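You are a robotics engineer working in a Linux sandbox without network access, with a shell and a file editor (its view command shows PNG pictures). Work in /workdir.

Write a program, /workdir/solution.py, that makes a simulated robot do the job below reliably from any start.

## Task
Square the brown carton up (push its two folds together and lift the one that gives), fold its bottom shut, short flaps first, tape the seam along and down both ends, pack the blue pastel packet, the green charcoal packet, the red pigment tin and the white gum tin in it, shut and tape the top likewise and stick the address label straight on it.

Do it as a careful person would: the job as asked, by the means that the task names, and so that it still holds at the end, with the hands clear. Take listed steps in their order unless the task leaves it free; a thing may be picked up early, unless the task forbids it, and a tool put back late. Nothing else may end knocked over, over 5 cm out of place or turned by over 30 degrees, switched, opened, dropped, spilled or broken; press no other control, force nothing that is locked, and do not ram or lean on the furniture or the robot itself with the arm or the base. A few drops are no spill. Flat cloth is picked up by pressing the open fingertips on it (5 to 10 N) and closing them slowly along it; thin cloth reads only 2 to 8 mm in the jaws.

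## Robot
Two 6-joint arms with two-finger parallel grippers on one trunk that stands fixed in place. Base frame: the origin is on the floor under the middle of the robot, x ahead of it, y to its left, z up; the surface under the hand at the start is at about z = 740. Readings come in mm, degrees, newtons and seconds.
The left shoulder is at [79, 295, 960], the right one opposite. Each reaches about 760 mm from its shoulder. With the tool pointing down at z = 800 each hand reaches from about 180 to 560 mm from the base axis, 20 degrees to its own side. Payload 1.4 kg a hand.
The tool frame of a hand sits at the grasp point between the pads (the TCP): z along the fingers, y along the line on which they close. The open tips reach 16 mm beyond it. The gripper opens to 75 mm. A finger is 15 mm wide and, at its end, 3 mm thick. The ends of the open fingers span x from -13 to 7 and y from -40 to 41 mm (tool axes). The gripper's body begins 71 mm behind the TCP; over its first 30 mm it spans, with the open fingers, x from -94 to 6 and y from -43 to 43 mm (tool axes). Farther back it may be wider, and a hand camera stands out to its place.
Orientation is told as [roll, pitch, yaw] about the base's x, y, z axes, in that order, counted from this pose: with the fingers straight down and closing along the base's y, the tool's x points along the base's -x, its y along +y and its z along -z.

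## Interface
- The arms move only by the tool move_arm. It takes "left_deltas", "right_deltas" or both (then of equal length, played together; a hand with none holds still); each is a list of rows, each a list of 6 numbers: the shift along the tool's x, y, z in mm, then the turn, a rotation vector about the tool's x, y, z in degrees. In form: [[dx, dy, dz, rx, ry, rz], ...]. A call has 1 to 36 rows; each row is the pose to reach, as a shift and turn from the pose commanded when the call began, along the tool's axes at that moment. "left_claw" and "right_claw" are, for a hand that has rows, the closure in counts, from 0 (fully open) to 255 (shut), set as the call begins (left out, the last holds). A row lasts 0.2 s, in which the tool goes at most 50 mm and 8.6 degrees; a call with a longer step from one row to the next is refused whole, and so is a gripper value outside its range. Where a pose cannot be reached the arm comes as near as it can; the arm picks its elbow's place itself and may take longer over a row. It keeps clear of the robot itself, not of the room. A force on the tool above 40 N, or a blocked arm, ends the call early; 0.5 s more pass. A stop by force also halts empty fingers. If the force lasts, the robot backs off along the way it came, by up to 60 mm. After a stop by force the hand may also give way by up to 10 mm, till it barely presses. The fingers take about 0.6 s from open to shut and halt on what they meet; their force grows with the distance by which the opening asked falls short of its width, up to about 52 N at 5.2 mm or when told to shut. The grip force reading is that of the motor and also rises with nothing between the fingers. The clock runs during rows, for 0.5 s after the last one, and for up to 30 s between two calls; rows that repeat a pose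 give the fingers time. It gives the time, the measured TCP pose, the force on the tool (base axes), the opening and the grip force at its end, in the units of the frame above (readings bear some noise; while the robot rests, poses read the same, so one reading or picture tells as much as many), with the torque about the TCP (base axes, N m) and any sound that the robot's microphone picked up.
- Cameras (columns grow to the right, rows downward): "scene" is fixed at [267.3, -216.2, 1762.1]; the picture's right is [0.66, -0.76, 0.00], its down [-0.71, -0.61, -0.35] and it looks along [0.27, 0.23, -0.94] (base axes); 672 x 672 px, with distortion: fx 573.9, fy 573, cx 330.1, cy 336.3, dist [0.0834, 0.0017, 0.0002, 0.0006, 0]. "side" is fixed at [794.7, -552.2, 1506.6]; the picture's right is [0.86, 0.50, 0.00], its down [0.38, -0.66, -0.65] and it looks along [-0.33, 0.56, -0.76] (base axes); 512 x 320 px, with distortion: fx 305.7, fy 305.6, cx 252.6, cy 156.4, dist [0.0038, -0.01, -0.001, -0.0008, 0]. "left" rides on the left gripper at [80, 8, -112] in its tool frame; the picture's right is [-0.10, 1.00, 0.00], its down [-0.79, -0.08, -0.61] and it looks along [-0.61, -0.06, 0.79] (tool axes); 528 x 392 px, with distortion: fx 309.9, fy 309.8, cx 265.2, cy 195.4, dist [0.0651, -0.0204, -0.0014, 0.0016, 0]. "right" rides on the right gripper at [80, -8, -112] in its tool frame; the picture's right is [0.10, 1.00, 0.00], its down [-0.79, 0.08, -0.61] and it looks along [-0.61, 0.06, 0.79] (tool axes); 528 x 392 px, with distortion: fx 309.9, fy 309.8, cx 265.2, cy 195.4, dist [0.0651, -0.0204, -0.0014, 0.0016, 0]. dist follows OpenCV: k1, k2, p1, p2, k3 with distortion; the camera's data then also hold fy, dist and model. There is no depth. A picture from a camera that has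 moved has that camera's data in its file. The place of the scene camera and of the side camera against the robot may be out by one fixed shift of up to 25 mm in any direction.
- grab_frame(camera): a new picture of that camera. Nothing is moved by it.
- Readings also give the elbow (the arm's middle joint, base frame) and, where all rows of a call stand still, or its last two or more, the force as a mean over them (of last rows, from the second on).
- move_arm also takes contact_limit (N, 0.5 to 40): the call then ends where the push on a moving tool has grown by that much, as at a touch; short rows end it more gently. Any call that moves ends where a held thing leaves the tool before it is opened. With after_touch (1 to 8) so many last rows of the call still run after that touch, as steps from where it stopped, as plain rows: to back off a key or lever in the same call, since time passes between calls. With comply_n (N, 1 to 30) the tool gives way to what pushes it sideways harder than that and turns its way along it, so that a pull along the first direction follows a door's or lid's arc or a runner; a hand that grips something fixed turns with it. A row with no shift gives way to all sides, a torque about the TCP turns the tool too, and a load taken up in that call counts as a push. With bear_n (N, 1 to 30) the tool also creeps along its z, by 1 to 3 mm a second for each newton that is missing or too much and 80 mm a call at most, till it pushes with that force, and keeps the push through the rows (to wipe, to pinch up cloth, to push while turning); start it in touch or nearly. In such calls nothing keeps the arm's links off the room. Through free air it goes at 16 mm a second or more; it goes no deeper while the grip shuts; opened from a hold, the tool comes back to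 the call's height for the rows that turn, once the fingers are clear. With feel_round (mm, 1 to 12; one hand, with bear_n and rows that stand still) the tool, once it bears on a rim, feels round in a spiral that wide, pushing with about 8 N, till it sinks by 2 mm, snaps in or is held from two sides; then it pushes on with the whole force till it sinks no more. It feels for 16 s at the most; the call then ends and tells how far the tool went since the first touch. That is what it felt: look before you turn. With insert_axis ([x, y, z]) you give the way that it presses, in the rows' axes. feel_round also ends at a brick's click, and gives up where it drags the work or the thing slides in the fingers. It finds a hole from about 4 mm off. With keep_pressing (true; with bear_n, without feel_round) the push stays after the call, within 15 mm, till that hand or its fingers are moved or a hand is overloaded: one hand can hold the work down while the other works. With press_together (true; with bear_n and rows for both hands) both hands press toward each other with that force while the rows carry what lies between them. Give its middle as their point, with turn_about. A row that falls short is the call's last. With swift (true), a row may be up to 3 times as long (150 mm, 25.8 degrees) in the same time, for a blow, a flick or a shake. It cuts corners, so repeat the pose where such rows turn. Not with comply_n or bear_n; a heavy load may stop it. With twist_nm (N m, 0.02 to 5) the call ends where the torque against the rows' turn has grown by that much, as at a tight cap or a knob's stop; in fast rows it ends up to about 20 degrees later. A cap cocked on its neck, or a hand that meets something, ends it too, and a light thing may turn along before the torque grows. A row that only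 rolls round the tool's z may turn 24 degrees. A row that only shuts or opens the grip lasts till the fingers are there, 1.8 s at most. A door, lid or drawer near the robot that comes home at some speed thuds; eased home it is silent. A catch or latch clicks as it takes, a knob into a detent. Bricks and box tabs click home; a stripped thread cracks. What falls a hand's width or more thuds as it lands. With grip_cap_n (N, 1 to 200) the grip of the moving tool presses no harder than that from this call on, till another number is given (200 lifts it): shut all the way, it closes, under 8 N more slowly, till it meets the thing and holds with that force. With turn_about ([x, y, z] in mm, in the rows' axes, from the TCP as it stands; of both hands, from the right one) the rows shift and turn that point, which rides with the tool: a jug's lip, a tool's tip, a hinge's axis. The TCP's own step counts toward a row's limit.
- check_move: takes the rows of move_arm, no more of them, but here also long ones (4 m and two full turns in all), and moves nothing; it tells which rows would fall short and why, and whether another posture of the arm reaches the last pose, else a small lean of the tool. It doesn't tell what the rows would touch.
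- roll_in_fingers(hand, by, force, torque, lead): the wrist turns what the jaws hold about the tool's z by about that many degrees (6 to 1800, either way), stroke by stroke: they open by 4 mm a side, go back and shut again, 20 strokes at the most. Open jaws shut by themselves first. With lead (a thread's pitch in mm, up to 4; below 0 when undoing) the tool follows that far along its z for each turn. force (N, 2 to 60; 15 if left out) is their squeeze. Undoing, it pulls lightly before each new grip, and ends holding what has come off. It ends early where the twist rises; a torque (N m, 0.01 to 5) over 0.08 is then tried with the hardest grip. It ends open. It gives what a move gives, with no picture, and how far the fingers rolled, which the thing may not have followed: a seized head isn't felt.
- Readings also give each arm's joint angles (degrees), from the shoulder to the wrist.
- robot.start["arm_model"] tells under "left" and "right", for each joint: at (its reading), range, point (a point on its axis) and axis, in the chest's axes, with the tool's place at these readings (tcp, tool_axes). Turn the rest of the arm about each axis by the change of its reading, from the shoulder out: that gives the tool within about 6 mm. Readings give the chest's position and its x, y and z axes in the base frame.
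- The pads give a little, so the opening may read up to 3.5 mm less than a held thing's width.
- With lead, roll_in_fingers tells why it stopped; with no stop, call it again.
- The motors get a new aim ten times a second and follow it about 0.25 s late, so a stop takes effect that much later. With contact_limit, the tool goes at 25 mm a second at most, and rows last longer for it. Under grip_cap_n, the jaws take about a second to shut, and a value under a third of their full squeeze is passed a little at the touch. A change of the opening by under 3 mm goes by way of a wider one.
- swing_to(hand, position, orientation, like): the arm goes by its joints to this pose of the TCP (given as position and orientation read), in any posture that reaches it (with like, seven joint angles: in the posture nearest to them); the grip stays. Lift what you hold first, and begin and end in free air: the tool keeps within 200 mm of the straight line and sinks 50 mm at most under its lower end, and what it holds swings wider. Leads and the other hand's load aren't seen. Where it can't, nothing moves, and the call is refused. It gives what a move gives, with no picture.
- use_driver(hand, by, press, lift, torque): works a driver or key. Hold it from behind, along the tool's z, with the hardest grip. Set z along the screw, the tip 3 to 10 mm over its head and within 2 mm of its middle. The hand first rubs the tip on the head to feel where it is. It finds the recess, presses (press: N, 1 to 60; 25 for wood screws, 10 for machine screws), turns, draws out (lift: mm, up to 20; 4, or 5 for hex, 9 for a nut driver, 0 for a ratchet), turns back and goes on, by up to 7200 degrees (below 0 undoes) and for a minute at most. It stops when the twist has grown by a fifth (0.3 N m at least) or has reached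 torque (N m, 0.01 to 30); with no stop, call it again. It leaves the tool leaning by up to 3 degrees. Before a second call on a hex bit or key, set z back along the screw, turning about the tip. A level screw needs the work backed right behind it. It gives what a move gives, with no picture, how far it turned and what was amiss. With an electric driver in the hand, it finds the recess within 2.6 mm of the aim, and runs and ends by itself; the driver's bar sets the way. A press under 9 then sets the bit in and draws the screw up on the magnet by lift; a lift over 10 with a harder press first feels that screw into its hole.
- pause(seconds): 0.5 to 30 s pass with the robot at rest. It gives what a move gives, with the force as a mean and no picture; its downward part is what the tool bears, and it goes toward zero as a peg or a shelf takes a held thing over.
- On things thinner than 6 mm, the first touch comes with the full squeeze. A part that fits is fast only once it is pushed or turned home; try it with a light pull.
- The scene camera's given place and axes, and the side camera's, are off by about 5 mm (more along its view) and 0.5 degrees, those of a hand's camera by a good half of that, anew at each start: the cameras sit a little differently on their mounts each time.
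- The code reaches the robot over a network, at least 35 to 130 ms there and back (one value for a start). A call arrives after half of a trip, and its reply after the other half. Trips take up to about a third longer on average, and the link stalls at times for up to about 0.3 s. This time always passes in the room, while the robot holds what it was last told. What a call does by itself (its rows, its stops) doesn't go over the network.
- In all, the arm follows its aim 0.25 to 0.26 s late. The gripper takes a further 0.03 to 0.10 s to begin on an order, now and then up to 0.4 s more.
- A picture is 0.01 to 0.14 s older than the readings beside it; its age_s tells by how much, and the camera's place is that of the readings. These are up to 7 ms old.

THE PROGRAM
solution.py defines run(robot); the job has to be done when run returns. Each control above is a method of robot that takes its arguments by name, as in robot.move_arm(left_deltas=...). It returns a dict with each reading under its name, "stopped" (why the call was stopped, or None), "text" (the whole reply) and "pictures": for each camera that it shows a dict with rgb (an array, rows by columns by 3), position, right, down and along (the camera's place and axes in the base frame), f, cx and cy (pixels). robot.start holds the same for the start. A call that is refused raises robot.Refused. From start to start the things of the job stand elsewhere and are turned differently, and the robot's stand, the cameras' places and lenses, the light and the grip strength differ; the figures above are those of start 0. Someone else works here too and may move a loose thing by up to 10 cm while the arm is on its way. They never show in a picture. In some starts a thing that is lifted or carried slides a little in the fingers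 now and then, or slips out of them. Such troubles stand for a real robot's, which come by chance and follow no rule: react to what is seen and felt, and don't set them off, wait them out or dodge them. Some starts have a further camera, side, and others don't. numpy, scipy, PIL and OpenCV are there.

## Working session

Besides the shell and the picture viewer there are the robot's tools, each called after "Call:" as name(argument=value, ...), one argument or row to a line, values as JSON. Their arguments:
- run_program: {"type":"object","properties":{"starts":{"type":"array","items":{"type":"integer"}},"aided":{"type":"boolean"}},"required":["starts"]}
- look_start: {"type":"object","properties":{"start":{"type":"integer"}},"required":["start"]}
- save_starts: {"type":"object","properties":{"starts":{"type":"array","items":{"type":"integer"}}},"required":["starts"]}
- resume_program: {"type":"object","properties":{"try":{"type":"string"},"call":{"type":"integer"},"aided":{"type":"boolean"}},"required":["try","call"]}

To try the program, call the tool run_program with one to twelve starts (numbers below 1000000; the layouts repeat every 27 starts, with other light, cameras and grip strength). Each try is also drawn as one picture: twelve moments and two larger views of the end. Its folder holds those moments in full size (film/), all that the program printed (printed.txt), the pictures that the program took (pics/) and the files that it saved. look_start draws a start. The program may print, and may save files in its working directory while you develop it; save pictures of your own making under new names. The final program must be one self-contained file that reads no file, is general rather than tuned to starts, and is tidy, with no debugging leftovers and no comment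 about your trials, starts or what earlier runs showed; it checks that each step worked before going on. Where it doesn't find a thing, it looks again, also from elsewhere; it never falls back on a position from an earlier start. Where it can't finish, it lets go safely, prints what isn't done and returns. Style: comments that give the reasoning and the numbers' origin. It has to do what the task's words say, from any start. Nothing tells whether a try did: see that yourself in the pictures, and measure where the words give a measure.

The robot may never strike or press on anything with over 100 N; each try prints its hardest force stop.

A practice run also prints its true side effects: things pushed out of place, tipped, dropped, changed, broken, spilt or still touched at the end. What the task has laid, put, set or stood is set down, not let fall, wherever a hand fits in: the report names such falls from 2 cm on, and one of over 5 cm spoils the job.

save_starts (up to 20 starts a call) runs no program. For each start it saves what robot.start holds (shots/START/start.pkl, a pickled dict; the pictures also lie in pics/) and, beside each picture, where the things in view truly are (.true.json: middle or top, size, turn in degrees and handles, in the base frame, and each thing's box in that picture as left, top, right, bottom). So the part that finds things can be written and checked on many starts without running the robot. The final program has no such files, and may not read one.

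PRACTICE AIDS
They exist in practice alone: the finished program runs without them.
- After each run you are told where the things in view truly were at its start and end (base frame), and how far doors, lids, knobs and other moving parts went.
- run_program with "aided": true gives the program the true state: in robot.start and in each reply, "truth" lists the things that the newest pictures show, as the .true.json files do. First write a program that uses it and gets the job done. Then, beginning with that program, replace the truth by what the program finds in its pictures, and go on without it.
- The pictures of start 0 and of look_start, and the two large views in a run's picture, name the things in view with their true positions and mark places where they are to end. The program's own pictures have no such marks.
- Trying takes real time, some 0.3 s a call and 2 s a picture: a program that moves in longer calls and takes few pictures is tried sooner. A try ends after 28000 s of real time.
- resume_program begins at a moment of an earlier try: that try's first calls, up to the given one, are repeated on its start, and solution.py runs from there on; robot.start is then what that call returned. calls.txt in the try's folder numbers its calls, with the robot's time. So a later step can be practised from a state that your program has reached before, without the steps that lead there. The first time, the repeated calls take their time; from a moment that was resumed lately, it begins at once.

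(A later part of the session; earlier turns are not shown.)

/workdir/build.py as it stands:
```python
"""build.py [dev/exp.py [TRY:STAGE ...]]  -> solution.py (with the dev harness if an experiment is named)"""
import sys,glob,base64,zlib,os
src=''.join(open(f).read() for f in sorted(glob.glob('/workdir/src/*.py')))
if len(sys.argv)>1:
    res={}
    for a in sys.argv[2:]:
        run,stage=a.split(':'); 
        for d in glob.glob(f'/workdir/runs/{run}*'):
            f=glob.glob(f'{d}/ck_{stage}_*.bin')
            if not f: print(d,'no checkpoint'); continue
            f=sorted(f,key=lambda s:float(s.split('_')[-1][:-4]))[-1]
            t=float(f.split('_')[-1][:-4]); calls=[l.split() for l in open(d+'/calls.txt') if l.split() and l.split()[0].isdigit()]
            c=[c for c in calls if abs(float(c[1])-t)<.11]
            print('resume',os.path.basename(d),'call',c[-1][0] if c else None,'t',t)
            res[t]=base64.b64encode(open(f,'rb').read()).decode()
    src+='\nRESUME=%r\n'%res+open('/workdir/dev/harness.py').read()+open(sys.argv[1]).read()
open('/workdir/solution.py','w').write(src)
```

```bash
cd /workdir && cat mk.sh lg2.sh && cat dev/flow.py && cat src/50_motion*
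```

```text
#!/bin/bash
# mk.sh 'main body' [RUN:stage...]
b="$1"; shift; (cat dev/flow.py; printf 'def main(scene):\n    s=scene; %s\n' "$b") > dev/x.py; python build.py dev/x.py "$@"
#!/bin/bash
cut -c1-${3:-175} runs/$1*/log.txt | sed -E 's/ [lr]bf=10[0-9]//g;s/ [lr]w=(9[0-3]|8[7-9])//g;s/ [bf]bf=(9[01]|89)//g;s/ +\]/]/g;s/\[ +/[/g;s/  +/ /g' | grep -v '> see_carton' | grep -E "${2:-.}"
for n in('draw_near','shift_good','drag','press_open','stand_up','crease','carry_carton','see_carton'): traced(n)
def stages(scene,*steps):
    done=getattr(scene,'done',0)
    for k,(name,f) in enumerate(steps):
        if k>=done: f(scene); scene.done=k+1; checkpoint(scene,name); pr(scene.body,name,[])
def s_survey(s): survey(s); choose_places(s)
def s_park(s):
    for n in sorted(GOODS,key=lambda n:norm(s.things[n].place-shoulder('left'))):
        for k in range(3):
            try: park(s,n); break
            except GiveUp as e: log('again',e)
    lay_out(s)
def s_open(s): WATCH[0]=1; press_open(s,142); see_carton(s,15,8,0)
def s_stand(s): WATCH[0]=1; stand_up(s); see_carton(s,15); slide_to(s,s.folding_spot,45)
def s_short(s): WATCH[0]=1; crease(s,SHORT); see_carton(s)
def s_slide(s): WATCH[0]=1; slide_to(s,s.taping_spots['bottom'],20)
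def s_long(s): WATCH[0]=1; crease(s,LONG); see_carton(s)
FIRST=[('survey',s_survey),('laid',s_park),('open',s_open),('stood',s_stand),('short',s_short),('slid',s_slide),('long',s_long)]
for n in('ready_gun','take_gun','put_gun','tape_seam','side_hold','true_grasp'): traced(n)
def gtruth(body):
    g=TRUTH.get('red tape gun'); arm=body.arms['right']; c0,R0,ang=ctruth()
    if not g or g['t']<NOW[0]-.5 or len(arm.held)!=len(GUN_BALLS) or c0 is None: return ''
    c=arm.chain(body.q('right')); p=body.pose('right')[0]; b=c.place+arm.held[:,:3]@c.axes.T
    R=Rotation.align_vectors(b-p,GUN_BALLS[:,:3])[0].as_matrix(); cc=np.array(g['centre']); hh=np.array(g['handles'][0])
    e1=cc-(p+R@[-141.5,50.5,0]); e2=hh-(p+R@[-234.9,33.5,0]); e=e1+(e1-e2)*1.5; U=rz(heading(R0[:,0]))
    return 'roller %s tilt %d phi %d e %s F %s c %s/%d'%(I((p+e-c0)@U),g['tilt'],np.degrees(np.arctan2(R[:,0]@U[:,0],-R[2,0])),I((p-body.aim('right').place)@U),I(body.felt('right')@U),I(c0[:2]),heading(R0[:,0]))+' f %s,%s'%tuple(max(ang.get(a+'bf',0),0) if ang.get(a+'tf',0)<20 else ang.get(a+'tf') for a in 'fb')
_pr=pr
def pr(body,tag='',hands=HANDS,cam='scene'):
    body.robot.grab_frame(camera=cam); s=gtruth(body)
    if s and list(hands)==['right']: log(tag,s)
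    else: _pr(body,tag,hands,cam)
def s_ready(s): WATCH[0]=1; s.body.travel({'left':ASIDE},s.room()); ready_gun(s)
def s_tape(s): WATCH[0]=1; tape_seam(s)
def s_gunviews(s):
    WATCH[0]=1; fetch_gun(s); s.gun_rest=s.things.pop('gun').pose; b=s.body
    b.travel({'right':roller_goal(s.things['carton'].pose,RollerKey(150,150,-10,0,0),TAPING_GRASP)},s.room()); pr(b,'ready',['right'])
    p,R=b.pose('right'); pts=carried((p,R@TAPING_GRASP[1].T),vec((0,0,0),(-60,0,0),(-107,110,0),(-160,60,0),(-200,33,0))); V=[]
    for k in range(4): V.append(s.look('left',pts,distances=(260,400),unlike=V))
def s_shots(s):
    c=s.things['carton']; V=[]
    for h,pts in(('right',[(125,0,0),(60,0,54),(125,60,54),(125,-60,54)]),('left',[(-125,0,0),(-60,0,54),(-125,60,54),(-125,-60,54)]),('left',[(-125,0,54),(125,0,54)])):
        s.body.travel({other(h):ASIDE},s.room()); s.look(h,carried(c.pose,vec(*pts)),distances=(220,330))
for n in('turn_over','pack'): traced(n)
def s_over(s): WATCH[0]=1; s.taping_spots={k:choose_taping_spot(s,l) for k,l in(('bottom',(0,0)),('top',(90,90)))}; turn_over(s); slide_to(s,s.packing_spot,15)
def s_pack(s):
    WATCH[0]=1; s.packed={}
    for n in GOODS: pack(s,n); log(n,tr(n),s.packed[n])
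def s_short2(s): WATCH[0]=1; slide_to(s,s.folding_spot,100); crease(s,SHORT); see_carton(s)
def s_slide2(s): WATCH[0]=1; slide_to(s,s.taping_spots['top'],20)
SECOND=[('ready',s_ready),('taped',s_tape),('over',s_over),('packed',s_pack),('short2',s_short2),('slid2',s_slide2),('long2',s_long),('taped2',s_tape)]


# ---------------------------------------------------------------- moving

class GiveUp(Exception):
    """A step could not be done."""


def fixed(shape):
    return Part(shape, (ORIGIN, np.eye(3)), None)


class Room:
    """What the arms must keep clear of, as boxes."""

    # The robot's own bench, which carries the arms, and the space over it that the robot guards:
    # with room to spare, and as closely as check_move shows it.
    BENCH = fixed(block(-200, 170, -390, 390, 0, 919))
    WIDE_GUARD = [fixed(block(-200, 110, -120, 120, 0, 1050))]
    CLOSE_GUARD = [fixed(block(-200, 10, -150, 150, 0, 1150)), fixed(block(5, 115, 245, 355, 0, 1030))]

    def __init__(self, parts, guard=WIDE_GUARD):
        parts = [self.BENCH, *guard, *parts]
        self.axes = np.hstack([part.pose[1] for part in parts]).astype(np.float32)
        self.middles = np.hstack([part.pose[0] @ part.pose[1] + part.shape.middle for part in parts]).astype(np.float32)
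        self.halves = np.hstack([part.shape.half for part in parts]).astype(np.float32)

    def gaps(self, centres, radii):
        """Distance of each ball from the nearest box or the table."""
        over = np.abs(centres.astype(np.float32) @ self.axes - self.middles) - self.halves
        x, y, z = (np.maximum(over[..., k::3], 0) for k in range(3))
        return np.minimum(np.sqrt((x * x + y * y + z * z).min(-1)), centres[..., 2] - TABLE) - radii


def ball_gap(a, b):
    """Least distance between two sets of balls."""
    squares = (a[0] ** 2).sum(-1)[..., :, None] + (b[0] ** 2).sum(-1)[..., None, :] - 2 * a[0] @ transposed(b[0])
    return (np.sqrt(np.maximum(squares, 0)) - a[1][:, None] - b[1]).min((-1, -2))


def other(hand):
    return HANDS[hand == "left"]


# About how many mm the hand's farthest point goes for a degree of each joint.
SWEEP = vec(8, 8, 7, 4.5, 3.5, 2)
# The joints' stiffness in N m per degree, their friction in degrees (a fixed part and a part per N m),
# and how far they sink for each N m of gravity; all from comparing commands with readings.
STIFFNESS = np.radians(vec(80, 80, 80, 10, 10, 10))
FRICTION, FRICTION_RISE = vec(0.33, 0.16, 0.56, 0.8, 0.85, 0.85), vec(0.13, 0.18, 0.13, 1, 1, 1)
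SINKING = vec(0, 0.035, 0.05, 0.1, 0.65, 0.3)
# A row may go 50 mm and 8.6 degrees.
ROW_SHIFT, ROW_TURN, MOST_ROWS = 46, 8.1, 36

Goal = namedtuple("Goal", "place axes force", defaults=(None, ORIGIN))


def between(a, b, n):
    return a + np.outer(np.arange(1, n + 1) / n, b - a)


def find_way(start, end, gap, margin):
    """Postures from start to end, joined by straight lines on which gap(postures) stays over the margin.

    Near an end that is itself closer than that, no more is asked than to draw away.
    """
    ends = np.array([start, end])
    at_ends = gap(ends) - 1.5

    def distance(a, b):
        return norm((a - b) * SWEEP)

    def free_part(a, b):
        way = between(a, b, int(distance(a, b) / 18) + 1)
        need = np.minimum(margin, (at_ends + 0.12 * distance(way[:, None], ends)).min(1))
        return way[:np.r_[gap(way) < need, True].argmax()], len(way)

    def free(a, b):
        way, n = free_part(a, b)
        return len(way) == n

    if free(start, end):
        return [end]
    rng = np.random.default_rng(0)
    trees = [[start], [end]]
    parents = [[-1], [-1]]

    def grow(k, target):
        i = int(np.argmin(distance(np.array(trees[k]), target)))
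        way, n = free_part(trees[k][i], target)
        for q in way[::-4][::-1]:
            trees[k].append(q)
            parents[k].append(i)
            i = len(trees[k]) - 1
        return i, len(way) == n

    def branch(k, i):
        return [] if i < 0 else branch(k, parents[k][i]) + [trees[k][i]]

    for count in range(600):
        k = count % 2
        target = trees[k][rng.integers(len(trees[k]))] + rng.normal(0, 18, 6) - vec(0, 8, 0, 0, 0, 0)
        i = grow(k, target.clip(RANGE[:, 0] + 2, RANGE[:, 1] - 2))[0]
        j, met = grow(1 - k, trees[k][i])
        if met:
            way = (branch(k, i) + branch(1 - k, j)[-2::-1])[::1 - 2 * k]
            break
    else:
        return None
    for sweep in range(3):
        if sweep:
            way = [start, *np.vstack([between(a, b, 5) for a, b in zip(way, way[1:])])]
        short, i = [way[0]], 0
        while i < len(way) - 1:
            i = next((j for j in range(len(way) - 1, i + 1, -1) if free(way[i], way[j])), i + 1)
            short.append(way[i])
        way = short
    return way[1:]


class Drive:
    """What one arm has been told, and the allowance for its soft, sticking joints."""

    def __init__(self, arm, q):
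        self.arm = arm
        self.aim = q                    # the joint readings that are wanted
        self.sent = q                   # the joint angles that are commanded
        self.force = ORIGIN             # the wanted push on the work
        self.sense = np.zeros(6)        # the way in which each joint moved last
        self.trim = np.zeros(6)
        # Learnt for each joint: the error of FRICTION as a share of it, and a fixed offset.
        self.learnt = np.zeros((6, 2))
        self.doubt = np.tile(np.diag([0.2, 0.3]) ** 2, (6, 1, 1))

    def allowances(self, q, force):
        """The lead that holds posture and force, and the further lead that overcomes friction."""
        c = nominal_chain(self.arm.hand, q)
        bare, loaded = gravity_torques(c, NO_LOAD), gravity_torques(c, self.arm.load)
        push = torques(c, c.place + c.axes @ self.arm.point, force)
        lead = (push + bare - loaded) / STIFFNESS - SINKING * bare + self.learnt[:, 1] + self.trim
        return lead, (FRICTION + FRICTION_RISE * np.abs(loaded - push)) * (1 + self.learnt[:, 0])

    def commands(self, qs, forces):
        lead, friction = self.allowances(qs, forces)
        senses = []
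        for step in np.diff(np.vstack([self.aim, qs]), axis=0):
            self.sense = np.where(np.abs(step) > 0.02, np.sign(step), self.sense)
            senses.append(self.sense)
        self.aim, self.force = qs[-1], forces[-1]
        return (qs + lead + friction * senses).clip(RANGE[:, 0] + 0.3, RANGE[:, 1] - 0.3)

    def learn(self, q, moved):
        """One Kalman step for each joint that has come to rest after a clear move through free air."""
        row = np.c_[self.sense * self.allowances(q, ORIGIN)[1], np.ones(6)] * moved[:, None]
        self.doubt = self.doubt + np.diag([0.02, 0.04]) ** 2
        gain = apply(self.doubt, row)
        gain /= ((gain * row).sum(1) + 0.25 ** 2)[:, None]
        self.learnt += gain * (self.aim - q).clip(-3, 3)[:, None]
        self.doubt = self.doubt - gain[:, :, None] * (row[:, None, :] @ self.doubt)

    def felt(self, q):
        """The push on the work, from how far the joints lag behind their commands."""
        c = nominal_chain(self.arm.hand, q)
        lead, friction = self.allowances(q, ORIGIN)
        J = np.cross(c.hinges, c.place + c.axes @ self.arm.point - c.points) / 1000 / STIFFNESS[:, None]
        return np.linalg.lstsq(J / friction[:, None], (self.sent - q - lead) / friction, rcond=None)[0]


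class Body:
    """The two arms, moved by goals for their true tool poses."""

    def __init__(self, robot):
        self.robot, self.reply = robot, robot.start
        self.arms = {hand: Arm(hand) for hand in HANDS}
        self.drives = {hand: Drive(self.arms[hand], self.q(hand)) for hand in HANDS}
        self.heard = []

    def q(self, hand):
        return np.array(self.reply[hand + "_joint angles"], float)[JOINTS]

    def pose(self, hand):
        return self.arms[hand].pose(self.q(hand))

    def aim(self, hand):
        return Goal(*self.arms[hand].pose(self.drives[hand].aim), self.drives[hand].force)

    def felt(self, hand):
        return self.drives[hand].felt(self.q(hand))

    def opening(self, hand):
        return self.reply[hand + "_opening"]

    def note(self, reply):
        self.reply = reply
        self.heard += re.findall(r"rip|snap|thud", str(reply.get("heard", "")))

    def wait(self, seconds):
        self.note(self.robot.pause(seconds=seconds))

    def send(self, commands, openings=None, **options):
        """Play rows of commanded joint angles.  False if the robot ended the move early."""
        ways = {hand: np.vstack([self.drives[hand].sent, qs]) for hand, qs in commands.items()}
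        splits = 1
        for hand, way in ways.items():
            c = nominal_chain(hand, way)
            steps = pose_step((c.place[:-1], c.axes[:-1]), (c.place[1:], c.axes[1:]))
            splits = np.maximum(splits, np.ceil(np.maximum(norm(steps[:, :3]) / ROW_SHIFT, norm(steps[:, 3:]) / ROW_TURN)))
        ways = {hand: np.vstack([between(a, b, int(n)) for a, b, n in zip(way, way[1:], splits)])
                for hand, way in ways.items()}
        for hand, opening in (openings or {}).items():
            self.arms[hand].opening = max(opening, 0)
            options[hand + "_claw"] = int(round(255 * (1 - np.clip(opening, 0, 75) / 75)))
        for first in range(0, int(splits.sum()), MOST_ROWS):
            for hand, way in ways.items():
                rows, drive = way[first:first + MOST_ROWS], self.drives[hand]
                options[hand + "_deltas"] = pose_step(nominal_chain(hand, drive.sent), nominal_chain(hand, rows)).tolist()
                drive.sent = rows[-1]
            self.note(self.robot.move_arm(**options))
            fell_short = any("out of reach" in key for key in self.reply)
            if self.reply["stopped"] or fell_short:
                # From here on the robot counts from where the hands are.
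                for hand in ways:
                    drive = self.drives[hand]
                    drive.aim = drive.sent = self.q(hand)
                    drive.force, drive.trim = ORIGIN, np.zeros(6)
                    drive.doubt = drive.doubt + fell_short * np.diag([0, 1.0])
                return False
        return True

    def play(self, ways, openings=None, **options):
        """Follow, for each hand, rows of (wanted joint readings, wanted push); the shorter way waits at its end."""
        n = max(len(qs) for qs, _ in ways.values())
        padded = {hand: [np.pad(rows, ((0, n - len(rows)), (0, 0)), "edge") for rows in way] for hand, way in ways.items()}
        return self.send({hand: self.drives[hand].commands(*way) for hand, way in padded.items()}, openings, **options)

    def move(self, goals, openings=None, step=25, rows=1, rest=0, **options):
        """Straight lines through each hand's goals, all hands keeping in step.

        A line takes at least so many rows, none longer than step; rest adds rows that stand still.
        """
        goals = {hand: [way] if isinstance(way, Goal) else list(way) for hand, way in goals.items()}
        last = {hand: self.aim(hand) for hand in goals}
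        lines = {hand: [] for hand in goals}
        for stage in zip(*goals.values()):
            stage = {hand: goal._replace(axes=last[hand].axes) if goal.axes is None else goal
                     for hand, goal in zip(goals, stage)}
            steps = {hand: pose_step(last[hand], goal) for hand, goal in stage.items()}
            n = int(np.ceil(max(rows, *(max(norm(s[:3]) / step, norm(s[3:]) / 7) for s in steps.values()))))
            for hand, goal in stage.items():
                lines[hand].append((*stepped(last[hand], between(np.zeros(6), steps[hand], n)),
                                    between(last[hand].force, goal.force, n)))
            last = stage
        ways = {}
        for hand, line in lines.items():
            places, axes, forces = (np.concatenate(column + (column[-1][-1:],) * rest) for column in zip(*line))
            qs, margins = self.arms[hand].joints(places, axes)
            if margins.min() < -8:
                raise GiveUp(f"the {hand} hand cannot reach {places[margins.argmin()].round()}")
            ways[hand] = qs.clip(RANGE[:, 0], RANGE[:, 1]), forces
        if not self.play(ways, openings, **options) and self.reply["stopped"]:
            raise GiveUp("a move was stopped: " + self.reply["stopped"])

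    def grip(self, hand, opening, rows=3, **options):
        return self.send({hand: [self.drives[hand].sent] * rows}, {hand: opening}, **options)

    def settle(self, *hands, within=1.5):
        """Take out what is left between aim and reading, in free air."""
        for _ in range(3):
            commands = {}
            for hand in hands:
                drive = self.drives[hand]
                miss = drive.aim - self.q(hand)
                if norm(self.aim(hand).place - self.pose(hand)[0]) > within or np.abs(miss).max() > 1:
                    far = np.abs(miss) * SWEEP > 0.8
                    drive.trim = drive.trim + far * miss * np.where(np.sign(miss) == drive.sense, 0.9, 0.3)
                    drive.sense = np.where(far, np.sign(miss), drive.sense)
                    commands[hand] = drive.commands(np.tile(drive.aim, (2, 1)), np.tile(drive.force, (2, 1)))
            if not commands:
                return
            self.send(commands)

    def gap_function(self, hand, room, beside):
        """How near postures of one arm come to the room and to the other arm at the posture beside."""
        others = self.arms[other(hand)].balls(beside)

        def gap(qs):
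            balls = self.arms[hand].balls(qs)
            return np.minimum(room.gaps(*balls).min(-1), ball_gap(balls, others) - 8)
        return gap

    def paced(self, hand, way):
        """Rows along a chain of postures, slower at its corners so that they are not cut."""
        rows = []
        for a, b in zip([self.drives[hand].aim, *way], way):
            fine = nominal_chain(hand, np.vstack([a, between(a, b, 8)]))
            steps = pose_step((fine.place[:-1], fine.axes[:-1]), (fine.place[1:], fine.axes[1:]))
            n = int(8 * max(norm(steps[:, :3]).max() / 43, norm(steps[:, 3:]).max() / 7.6)) + 1
            rows.append(a + np.outer(np.r_[np.arange(0.5, n), n] / n, b - a))
        return np.vstack(rows)

    def travel(self, targets, room, openings=None, margin=20):
        """Take the hands through free air to postures or goals, together where that is safe."""
        targets = {hand: self.arms[hand].joints(*target[:2])[0] if isinstance(target, Goal) else target
                   for hand, target in targets.items()}
        targets = {hand: q.clip(RANGE[:, 0] + 0.5, RANGE[:, 1] - 0.5) for hand, q in targets.items()
                   if hand in (openings or {}) or np.abs(q - self.drives[hand].aim).max() > 0.1}
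        if not targets:
            return
        for hand, opening in (openings or {}).items():
            self.arms[hand].opening = max(opening, self.arms[hand].opening)
        for order in (list(targets), list(targets)[::-1])[:len(targets)]:
            now, ways = {hand: self.drives[hand].aim for hand in HANDS}, {}
            for hand in order:
                gap = self.gap_function(hand, room, now[other(hand)])
                way = gap(targets[hand]) > -4 and find_way(now[hand], targets[hand], gap, margin)
                if not way:
                    break
                ways[hand], now[hand] = self.paced(hand, way), targets[hand]
            else:
                break
        else:
            raise GiveUp("no free way for the " + " and ".join(targets) + " hand")
        if len(ways) == 2:
            # The second hand sets off as early as it can without meeting the first.
            first, second = order
            for delay in (*range(0, len(ways[first]), 3), len(ways[first])):
                late = np.vstack([np.tile(self.drives[second].aim, (delay, 1)), ways[second]])
                n = max(len(late), len(ways[first]))
                both = [self.arms[hand].balls(np.pad(qs, ((0, n - len(qs)), (0, 0)), "edge"))
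                        for hand, qs in ((first, ways[first]), (second, late))]
                gaps = ball_gap(*both)
                if gaps.min() > min(40, gaps[0] - 3, gaps[-1] - 3):
                    break
            ways[second] = late
        for hand in ways:
            self.drives[hand].trim = np.zeros(6)
        if self.play({hand: (qs, np.zeros((len(qs), 3))) for hand, qs in ways.items()}, openings):
            for hand, qs in ways.items():
                self.drives[hand].learn(self.q(hand), np.abs(qs[-1] - qs[max(0, len(qs) - 6)]) > 1.5)
        elif self.reply["stopped"] or margin > 25:
            raise GiveUp("a move through free air was stopped")
        else:
            self.travel(targets, room, openings, margin + 20)

    def carry_low(self, hand, goal, room):
        """Take what the hand holds to above the goal, no higher than needed, so that a slip would do no harm."""
        here, gap = self.aim(hand), self.gap_function(hand, room, self.drives[other(hand)].aim)
        for rise in (16, 35, 60, 100):
            level = max(goal.place[2] + rise, here.place[2])
            start, end = (Goal(vec(*pose.place[:2], level), pose.axes) for pose in (here, goal))
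            q, margin = self.arms[hand].joints(*poses_between(start, end, 30))
            if margin.min() > 0 and gap(q).min() > min(8, gap(q[[0, -1]]).min() - 1):
                return self.move({hand: [start, end]}, step=25)
        self.move({hand: Goal(here.place + 40 * Z)})
        self.travel({hand: Goal(goal.place + 55 * Z, goal.axes)}, room)
```

```bash
cd /workdir && cat src/75_opening* src/55_choosing* && cat dev/harness.py 2>/dev/null | head -80; ls dev | tr '\n' ' '
```

```text
# ---------------------------------------------------------------- making the carton up

# Where the fingertips press on the flat carton to slide it: on its two upper walls, well apart.
FLAT_TIPS = {"left": vec((-40, 20, 11)), "right": vec((190, 20, 13))}


def lay_out(scene):
    """Bring the flat carton to where both hands can get at its folds."""
    def merit(pose):
        return squaring_merit(scene, *pose[0][:2], heading(pose[1][:, 0]))

    for _ in range(3):
        if merit(scene.things["carton"].pose) > merit(scene.squaring_spot) - 0.7:
            return
        drag(scene, "carton", FLAT_TIPS, scene.squaring_spot, 6)


def carton_corners(thing):
    return np.vstack([corners_of(part) for part in thing.parts()])


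def see_carton(scene, shift=10, corner=3, flaps=10, hands=HANDS, from_here=False):
    """Fit the carton to a picture from each of the hands, and to further ones if those leave a doubt."""
    old, views = scene.things["carton"], []
    spread = np.r_[shift, shift, 0, 0, 0, shift / 2.5, corner, np.zeros(4), np.full(4, flaps)]
    points = carton_corners(old)[::3]
    for count, hand in enumerate(3 * hands):
        stay = from_here and count < len(hands)
        views.append(scene.picture(hand) if stay else scene.look(hand, points, distances=(300, 480), unlike=views))
        if count + 1 >= len(hands):
            found = scene.eyes.fit(old, views, spread)
            if found.share > 0.5:
                scene.things["carton"] = found
                return found
    raise GiveUp("the carton was not seen as expected")


# The push that turns the walls is great while they lie flat and falls as they rise: corner angles and newtons.
OPENING_PUSH = np.array([(0, 25), (10, 22), (20, 15), (30, 8), (45, 4), (60, 2), (75, 1), (108, 1), (114, 0)])
# Slid so far to the right, the carton stays within the right hand's reach as it leans over.
SLIDE = 110


def fold_goal(thing, hand, angle, slide=0, up=0, out=0, share=1):
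    """Where a hand works on its fold of the lying carton at a corner angle, and its push."""
    u, v, _ = thing.axes.T
    push = -SIDE[hand] * np.interp(angle, *OPENING_PUSH.T) * u
    if hand == "left":
        # It holds the left fold back till the wall above that begins to lean over it.
        along, height = np.interp(angle, [108, 120, 135], [-123, -193, -263]), np.interp(angle, [108, 120, 135], [3, 63, 133])
        lean, down = np.interp(angle, [85, 100], [35, 48]), np.interp(angle, [20, 35], [3, 1]) * (slide == 0)
        up += 12 * (slide > 0)
    else:
        # Leaning over the fold, the finger keeps it from riding up and off the tip.
        along, height = WIDTH * vec(*cs(angle)) + (115, np.interp(angle, [0, 10, 95, 135], [3, -10, -8, -14]))
        lean, down = np.interp(angle, [20, 85, 110, 135], [25, 10, 30, 35]), 2 * ramp(angle, 70, 100)
    return Goal(thing.place + (along + slide + SIDE[hand] * out) * u + (height + up) * Z,
                turn(v, -lean) @ axes_from(-Z, -v), share * (push - down * Z))


def press_open(scene, widest):
    """Push the two folds together and lead the right one, which gives, up and over to the widest angle."""
    body, start = scene.body, scene.things["carton"].shape[CORNER] - FLAT_CORNER

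    def goals(angle, **changes):
        return {hand: fold_goal(scene.things["carton"], hand, angle, **changes) for hand in HANDS}

    def follow(*stages):
        body.move({hand: [stage[hand] for stage in stages] for hand in HANDS}, rows=3)

    def lag():
        return sum(SIDE[hand] * (body.pose(hand)[0] - body.aim(hand).place) @ u for hand in HANDS)

    u = scene.things["carton"].axes[:, 0]
    body.travel(goals(start, up=70, out=17), scene.room(), dict.fromkeys(HANDS, 75))
    if not scene.confirm("carton", *HANDS):
        raise GiveUp("the carton was no longer in its place")
    body.move(goals(start, up=20, out=17, share=0), dict.fromkeys(HANDS, 0), step=12)
    body.settle(*HANDS)
    # The fingertips feel for the table, so as to catch folds that are only 7 mm thick.
    body.move({hand: goal._replace(force=-2 * Z) for hand, goal in goals(start, out=17).items()}, rows=6)
    follow(goals(start, share=0.2), goals(start, share=0.6), goals(start))
    follow(*[goals(max(angle, start)) for angle in (10, 20, 30, 45, 60, 75, 85)])
    # A stiff carton is first lifted flat; the hands then lag, and press the harder till it gives.
    for share in (1, 4, 7, 10):
        if lag() > 40:
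            follow(goals(85, share=share))
    if abs(lag()) > 45:
        raise GiveUp("the carton did not open between the fingertips")
    follow(*[goals(85, slide=slide) for slide in (1, SLIDE / 2, SLIDE)])
    follow(*[goals(angle, slide=SLIDE) for angle in (95, 108, 114, 120, (120 + widest) / 2, widest)])
    body.wait(4)
    body.move({"right": [goals(angle, slide=SLIDE, up=out / 2, out=out, share=0)["right"]
                         for angle, out in ((120, 0), (105, 5), (90, 15), (80, 50))]})
    scene.things["carton"] = scene.things["carton"].changed(np.r_[0.85 * SLIDE * u, 0, 0, 0, 88 - start, np.zeros(8)])


def standing(pose, corner, lower, upper):
    """The carton with an open or shut end on a table pose; lower and upper are the folds of short and long flaps."""
    foot = HEIGHT / 2 + (FLAP if lower[1] == 0 else BOARD)
    return Thing(carton_parts, (pose[0] + foot * Z, pose[1]), np.r_[corner, lower[::-1] * 2, upper[::-1] * 2])


def swing_up(thing, spot, along, pitch):
    """Poses of the fingertips as they stand the lying carton on the spot, holding its flap 30 mm from the edge."""
    tilts, pivot = np.r_[0:91:10, 90], vec(0, HEIGHT / 2 + FLAP, 0)
    hinge = vec(WIDTH * cs(thing.shape[CORNER])[0] + along, -HEIGHT / 2, WIDTH + 1.5 * BOARD)
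    # The wrist's range has them bend the flap out at first and in at the end, which about cancels.
    axes = about(0, -np.r_[np.linspace(pitch, 78, 10), 62]) @ axes_from(Y, X)
    tips = about(0, -tilts) @ (hinge - pivot) - (FLAP - 30) * axes[:, :, 2]
    # In the last pose they have let go and drawn back.
    tips[-1] = tips[-2] + 44 * Z
    # The edge that the carton turns on would jam if pushed, so it is drawn and lifted to its place in the first half.
    tips[:, 2] += np.interp(tilts, [10, 30, 50, 60, 80], [0, 8, 8, 4, 0])
    begin, end = chained(thing.pose, (pivot, np.eye(3))), chained(spot, (-(WIDTH / 2 + BOARD) * Y, np.eye(3)))
    return chained(stepped(begin, np.outer(ramp(tilts, 0, 50), pose_step(begin, end))), (tips, axes))


def stand_up(scene):
    """Lift the squared carton by its upper near flap, so that it swings over and stands on its top flaps."""
    body, thing, room = scene.body, scene.things["carton"], scene.room("carton")
    choices, scores = [], []
    # It is set down as near to the folding spot as the right hand reaches.
    for right, along, pitch in zip(*grid(np.arange(0, 241, 20), [30, 0, -30], [32, 40])):
        spot = scene.folding_spot[0] - right * Y, scene.folding_spot[1]
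        places, axes = swing_up(thing, spot, along, pitch)
        before = places[0] - 38 * thing.axes[:, 1] + (11 - (FLAP - 30) * cs(pitch)[1]) * Z
        choices.append((spot, places, axes, before))
        scores.append(ease(body.arms["right"], np.vstack([before, places]), axes[np.r_[0, :len(axes)]], room).min()
                      - right / 160 - pitch / 20)
    spot, places, axes, before = choices[best_of(scores, "lift the carton by its flap")[0]]
    body.travel({"left": ASIDE, "right": Goal(before, axes[0])}, scene.room(), {"right": 57})
    body.settle("right")
    body.move({"right": Goal(before + 32 * thing.axes[:, 1] - 11 * Z)}, step=10)
    body.move({"right": Goal(places[0])}, {"right": 0}, rows=6, grip_cap_n=200)
    if not 0.5 < body.opening("right") < 7:
        raise GiveUp("the flap to lift the carton by was missed")
    body.move({"right": map(Goal, places[1:-1], axes[1:-1])}, step=15)
    scene.things["carton"] = standing(spot, thing.shape[CORNER], (0, 0), (0, 0))
    body.grip("right", 45)
    body.move({"right": Goal(places[-1], axes[-1])}, step=15)


# ---------------------------------------------------------------- choosing postures

def cone(direction, spread, count=9000):
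    """Orientations whose fingers point within so many degrees of a direction, and a liking that is -1 at the rim."""
    share, round_it, roll = np.random.default_rng(0).random((3, count))
    return axes_from(direction, vec(1, 2, 3)) @ rz(360 * round_it) @ about(0, spread * share ** 0.5) @ rz(360 * roll), -share


def grid(*values):
    return [a.ravel() for a in np.meshgrid(*values, indexing="ij")]


def ease(arm, places, axes, room, opening=0, touching=False):
    """How well the arm takes poses: 0 at best, down to -2 near its limits or the room, and -inf beyond them."""
    q, margin = arm.joints(places, axes)
    able = margin > 1
    centres, radii = arm.balls(q[able], opening)
    # The hand is placed by its tip, so more clearance is wanted the farther a part is from that.
    wanted = np.minimum(1 + 0.06 * norm(centres - arm.pose(q[able])[0][:, None]), 12)
    spare = (room.gaps(centres, radii) / wanted)[:, touching * TIP_BALLS:].min(-1) - 1
    score = np.full(margin.shape, -np.inf)
    score[able] = np.where(spare > 0, np.minimum(margin[able] / 10, 1) + np.minimum(spare, 1) - 2, -np.inf)
    return score


def best_of(scores, what):
    if not np.isfinite(scores).any():
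        raise GiveUp(f"no posture was found to {what}")
    return np.unravel_index(np.argmax(scores), np.shape(scores))


def steer(arm, places, rooms, cones):
    """Orientations, as steady as may be, in which the shut fingertips alone touch each of the places in turn."""
    layers = []
    for place, room, (choices, liking) in zip(places, rooms, cones):
        score = ease(arm, place, choices, room, touching=True) + liking
        best_of(score, f"bring the {arm.hand} fingertips to {place.round()}")
        kept = np.argsort(-score)[:min(900, np.isfinite(score).sum())]
        # A turn of 10 degrees between two places, of the tool or of the wrist's joints, weighs as much as 0.3 of ease.
        marks = np.c_[2 * choices[kept].reshape(-1, 9), arm.joints(place, choices[kept])[0][:, 3:] / 45]
        total, source = score[kept], None
        if layers:
            before = layers[-1]
            steps = before[2][:, None] - cdist(before[1], marks, "sqeuclidean")
            total, source = total + steps.max(0), steps.argmax(0)
        layers.append((choices[kept], marks, total, source))
    k, way = np.argmax(layers[-1][2]), []
    for kept, _, _, source in layers[::-1]:
        way.insert(0, kept[k])
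        k = None if source is None else source[k]
    return way


def fence(place, away):
    """A wall through the place that keeps a hand from going the given (level) way, where the other hand works."""
    return Part(block(0, 200, -150, 150, -500, 600), (place, rz(heading(away))), None)
import pickle,io,zlib,base64,sys,time,traceback,types
np.set_printoptions(precision=1,suppress=True,linewidth=170)
_G=globals(); LOG=[]; TRUTH={}; NOW=[0.]; VIEWS=[]
def _names():
    N={id(v):k for k,v in _G.items() if isinstance(v,(type,types.FunctionType))}
    N.update({id(v):('GOODS',k) for k,v in GOODS.items()}); return N
def dumps(o):
    N=_names(); f=io.BytesIO()
    class P(pickle.Pickler):
        def persistent_id(s,x):
            if isinstance(x,Spy): return 'ROBOT'
            if isinstance(x,(type,types.FunctionType)) and id(x) in N and getattr(x,'__module__','')==__name__: return N[id(x)]
    P(f).dump(o); return zlib.compress(f.getvalue(),3)
def loads(b,robot=None):
    class U(pickle.Unpickler):
        def persistent_load(s,k): return robot if k=='ROBOT' else GOODS[k[1]] if isinstance(k,tuple) else _G[k]
    return U(io.BytesIO(zlib.decompress(b))).load()
def _vget(s):
    d=dict(s.__dict__); d['gain']=(s.image[...,:3].mean((0,1))/s.rgb.mean((0,1))); del d['image']; d['rgb']=cv2.imencode('.jpg',s.rgb[...,::-1],[1,97])[1]; d['free']=cv2.imencode('.png',s.free.astype('u1'))[1]; return d
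def _vset(s,d):
    s.__dict__.update(d); s.rgb=cv2.imdecode(d['rgb'],1)[...,::-1]; s.free=cv2.imdecode(d['free'],0)>0; s.image=cv2.GaussianBlur((s.rgb*d['gain']).astype('f4'),(0,0),.8)
    s.image=np.dstack([s.image,table_brightness(s.image,s.free)])
View.__getstate__=_vget; View.__setstate__=_vset
def log(*a):
    with open('log.txt','a') as f: print('%.1f'%NOW[0],*a,file=f)
class Spy:
    def __init__(s,r): s.r=r; s.start=r.start; s.Refused=r.Refused; s.take(r.start)
    def take(s,rep):
        NOW[0]=rep.get('time_s',NOW[0])
        for t in rep.get('truth',[]) or []: TRUTH[t['name']]=dict(t,t=NOW[0])
    def __getattr__(s,n):
        def call(**k):
            rep=getattr(s.r,n)(**k); s.take(rep)
            odd=[x for x in rep if 'out of reach' in x]
            if rep.get('stopped') or odd: log('STOP',rep.get('stopped'),[(x,rep[x]) for x in odd],[np.round(rep.get(h+'_joint angles'))for h in HANDS])
            if rep.get('heard'): log('heard',rep['heard'])
            return rep
        return call
def checkpoint(scene,stage):
    scene.body.reply={k:v for k,v in scene.body.reply.items() if k!='pictures'}
    open('ck_%s_%.2f.bin'%(stage,NOW[0]),'wb').write(dumps(scene)); log('== checkpoint',stage)
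def restore(robot):
    for t,b in sorted(RESUME.items(),key=lambda x:abs(x[0]-robot.start['time_s'])):
        if abs(t-robot.start['time_s'])<2: return loads(base64.b64decode(b),robot)
def run(robot):
    robot=Spy(robot); scene=restore(robot) or Scene(robot)
    try: main(scene)
    except Exception: print('FAILED at',NOW[0],traceback.format_exc().strip().split('\n')[-1]); log(' < '.join('%s:%d'%(f.name,f.lineno) for f in traceback.extract_tb(sys.exc_info()[2])[::-1] if f.name!='g'))
    open('views.bin','wb').write(dumps((VIEWS,TRUTH)))
TN={'blue packet':'blue pastel packet','green packet':'green charcoal packet','red tin':'red pigment tin','white tin':'white gum tin','carton':'brown carton','gun':'red tape gun','label':'address label'}
def traced(name):
    f=_G[name]
    def g(*a,**k):
        log('>',name,*[x for x in a if isinstance(x,(str,int,float))])
        try: return f(*a,**k)
        except GiveUp as e: log('!',name,e); raise
    g.__name__=name; _G[name]=g
_fit=Eyes.fit
def fit(s,thing,views,*a,**k):
    r=_fit(s,thing,views,*a,**k); log('fit',len(views),'share %.2f'%r.share,r.place,'%.1f'%heading(r.axes[:,0]),'moved',r.place-thing.place,r.shape if len(r.shape) else ''); return r
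if 'NOLOG' not in _G: Eyes.fit=fit
def tr(name):
    t=TRUTH.get(TN.get(name,name)); return t and (t['centre'],t.get('yaw'),t.get('tilt'),round(NOW[0]-t['t']))
def ctruth():
    A=[];B=[];DA=[];DB=[]; T={k[13:]:v for k,v in TRUTH.items() if k.startswith('brown carton ') and v['t']>=NOW[0]-.5}
    for s_,(a,w,h,ax) in dict(front=(0,-86.75,50.5,[1,0,0]),back=(0,86.75,50.5,[-1,0,0]),left=(-121.75,0,47,[0,0,-1]),right=(121.75,0,47,[0,0,1])).items():
        for e,sg in(('bottom',-1),('top',1)):
            t=T.get('%s %s flap'%(s_,e))
            if t:
                A.append([a,sg*h,w]);B.append(t['pivot'])
                if w: DA.append(np.array(ax)*sg*100); DB.append(np.array(t['axis'])*100)
    ang={''.join(w[0] for w in k.split()):round(t['now']) for k,t in sorted(T.items()) if 'now' in t and k!='back wall' and abs(t['now'])>1.5}
    if len(A)<3: return None,None,ang
    A=np.array(A,float);B=np.array(B,float); R=Rotation.align_vectors(np.vstack([B-B.mean(0)]+DB),np.vstack([A-A.mean(0)]+DA))[0].as_matrix()
    return B.mean(0)-R@A.mean(0),R,ang
def I(a): return ','.join(str(int(round(x))) for x in a)
def pr(body,tag='',hands=HANDS,cam='scene'):
    body.robot.grab_frame(camera=cam); c,R,ang=ctruth(); s=tag
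    for h in hands: p=body.pose(h)[0]; s+=' %s %s e %s F %s'%(h[0].upper(),I(p),I(p-body.aim(h).place),I(body.felt(h)))
    if c is not None: s+=' | c %s hd %.0f up %s'%(I(c),heading(R[:,0]),I(100*R[2]))
cal1.pkl cal1.py cal12.pkl cal13.pkl cal18.pkl cal19.pkl cal2.py cal23.pkl cal3.py cal5.pkl cal6.pkl cal8.pkl cal9.pkl caldata.pkl camlib.py e1.py e10.py e11.py e12.py e13.py e14.py e15.py e16.py e17.py e18.py e19.py e2.py e20.py e21.py e3.py e4.py e5.py e6.py e7.py e8.py e9.py fit1.py flow.py g1.py g10.py g11.py g12.py g2.py g3.py g4.py g5.py g6.py g7.py g8.py g9.py hand.py harness.py lay.py layouts.pkl lib0.py look1.py new.py pre.py s1.py s2.py s3.py s4.py s5.py s6.py s7.py s8.py sc1.bin sc12.bin sc18.bin sc23.bin sc5.bin sc8.bin shots.py steps.py tr.py v1.py v10.py v11.py v2.py v3.py v4.py v5.py v6.py v7.py v8.py v9.py w1.py w2.py w3.py w4.py w5.py w6.py w7.py w8.py x.py x1.py x2.py x3.py x4.py x5.py x6.py y1.py y2.py y3.py y4.py y5.py y6.py y7.py y8.py y9.py 
```

```bash
cd /workdir && ./lg2.sh 051 . 200 | tail -30; ls runs/051*
```

```text
546.9 > turn_over
546.9 > carry_carton
559.8 L 388,7,862 e 2,2,-1 F 12,-10,-6 R 579,-160,863 e -1,1,0 F -3,6,-1 | c 469,-77,877 hd -40 up 0,-100,0
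565.4 L 469,223,861 e 9,2,-2 F -4,-3,1 R 449,-28,860 e -11,6,-3 F 3,7,0 | c 436,97,878 hd -96 up -3,-100,2
567.9 L 464,247,860 e 3,1,-3 F -1,1,0 R 457,-60,861 e -3,-1,-2 F -4,-3,3 | c 438,100,876 hd -95 up 0,-100,0
574.1 fit 2 share 0.59 [452.4 100.8 876.5] -95.4 moved [-7.6 7. 0.] [91.3 0. 0. 0. 0. 90. 90. 90. 90.]
574.1 > carry_carton
583.8 L 465,224,865 e 1,-3,2 F 0,-6,-3 R 439,-24,866 e -2,3,3 F 2,9,-1 | c 438,98,876 hd -95 up 0,-100,0
589.4 L 445,217,823 e -1,-5,-5 F -1,-5,-1 R 446,-34,828 e -1,0,0 F 1,4,1 | c 441,89,831 hd -91 up -2,0,-100 rbf=99
591.9 L 448,248,826 e 2,1,-2 F -2,2,1 R 445,-59,829 e -1,-1,0 F -3,-3,2 | c 442,89,829 hd -91 up 0,0,-100 rbf=99
598.6 fit 2 share 0.73 [454.3 92.5 828.5] -90.5 moved [-5.7 -1.3 0.] [91.3 0. 0. 0. 0. 90. 90. 90. 90.]
598.6 > carry_carton
606.3 L 442,219,829 e 0,-1,0 F 2,-7,-1 R 441,-34,831 e 2,0,2 F 4,11,-3 | c 442,90,829 hd -91 up 0,0,-100 rbf=99
611.9 L 456,222,802 e -4,1,-4 F -1,-8,-3 R 468,-31,831 e 8,3,25 F 2,7,-4 | c 471,93,829 hd -88 up 0,0,-100 lbf=99 rbf=98
614.6 L 460,248,806 e 0,1,1 F -1,1,0 R 459,-58,806 e -1,1,0 F -1,-3,0 | c 471,93,829 hd -88 up 0,0,-100 lbf=99 rbf=98
627.5 fit 2 share 0.00 [460. 93.8 792.3] -90.0 moved [0. 0. 0.] [91.3 0. 0. 0. 0. 90. 90. 90. 90.]
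630.7 fit 3 share 0.00 [460. 93.8 792.3] -90.0 moved [0. 0. 0.] [91.3 0. 0. 0. 0. 90. 90. 90. 90.]
635.4 fit 4 share 0.00 [460. 93.8 792.3] -90.0 moved [0. 0. 0.] [91.3 0. 0. 0. 0. 90. 90. 90. 90.]
641.7 fit 5 share 0.31 [434.9 94.5 792.3] -87.8 moved [-25.1 0.7 0.] [91.3 0. 0. 0. 0. 90. 90. 90. 90.]
645.7 fit 6 share 0.31 [434.9 94.5 792.3] -87.8 moved [-25.1 0.7 0.] [91.3 0. 0. 0. 0. 90. 90. 90. 90.]
645.7 ! see_carton the carton was not seen as expected
645.7 ! turn_over the carton was not seen as expected
645.7 see_carton:1626 < turn_over:2103 < s_over:2293 < stages:2254 < main:2301 < run:2204
calls.txt
film
film.png
log.txt
pics
printed.txt
solution.py
views.bin
```

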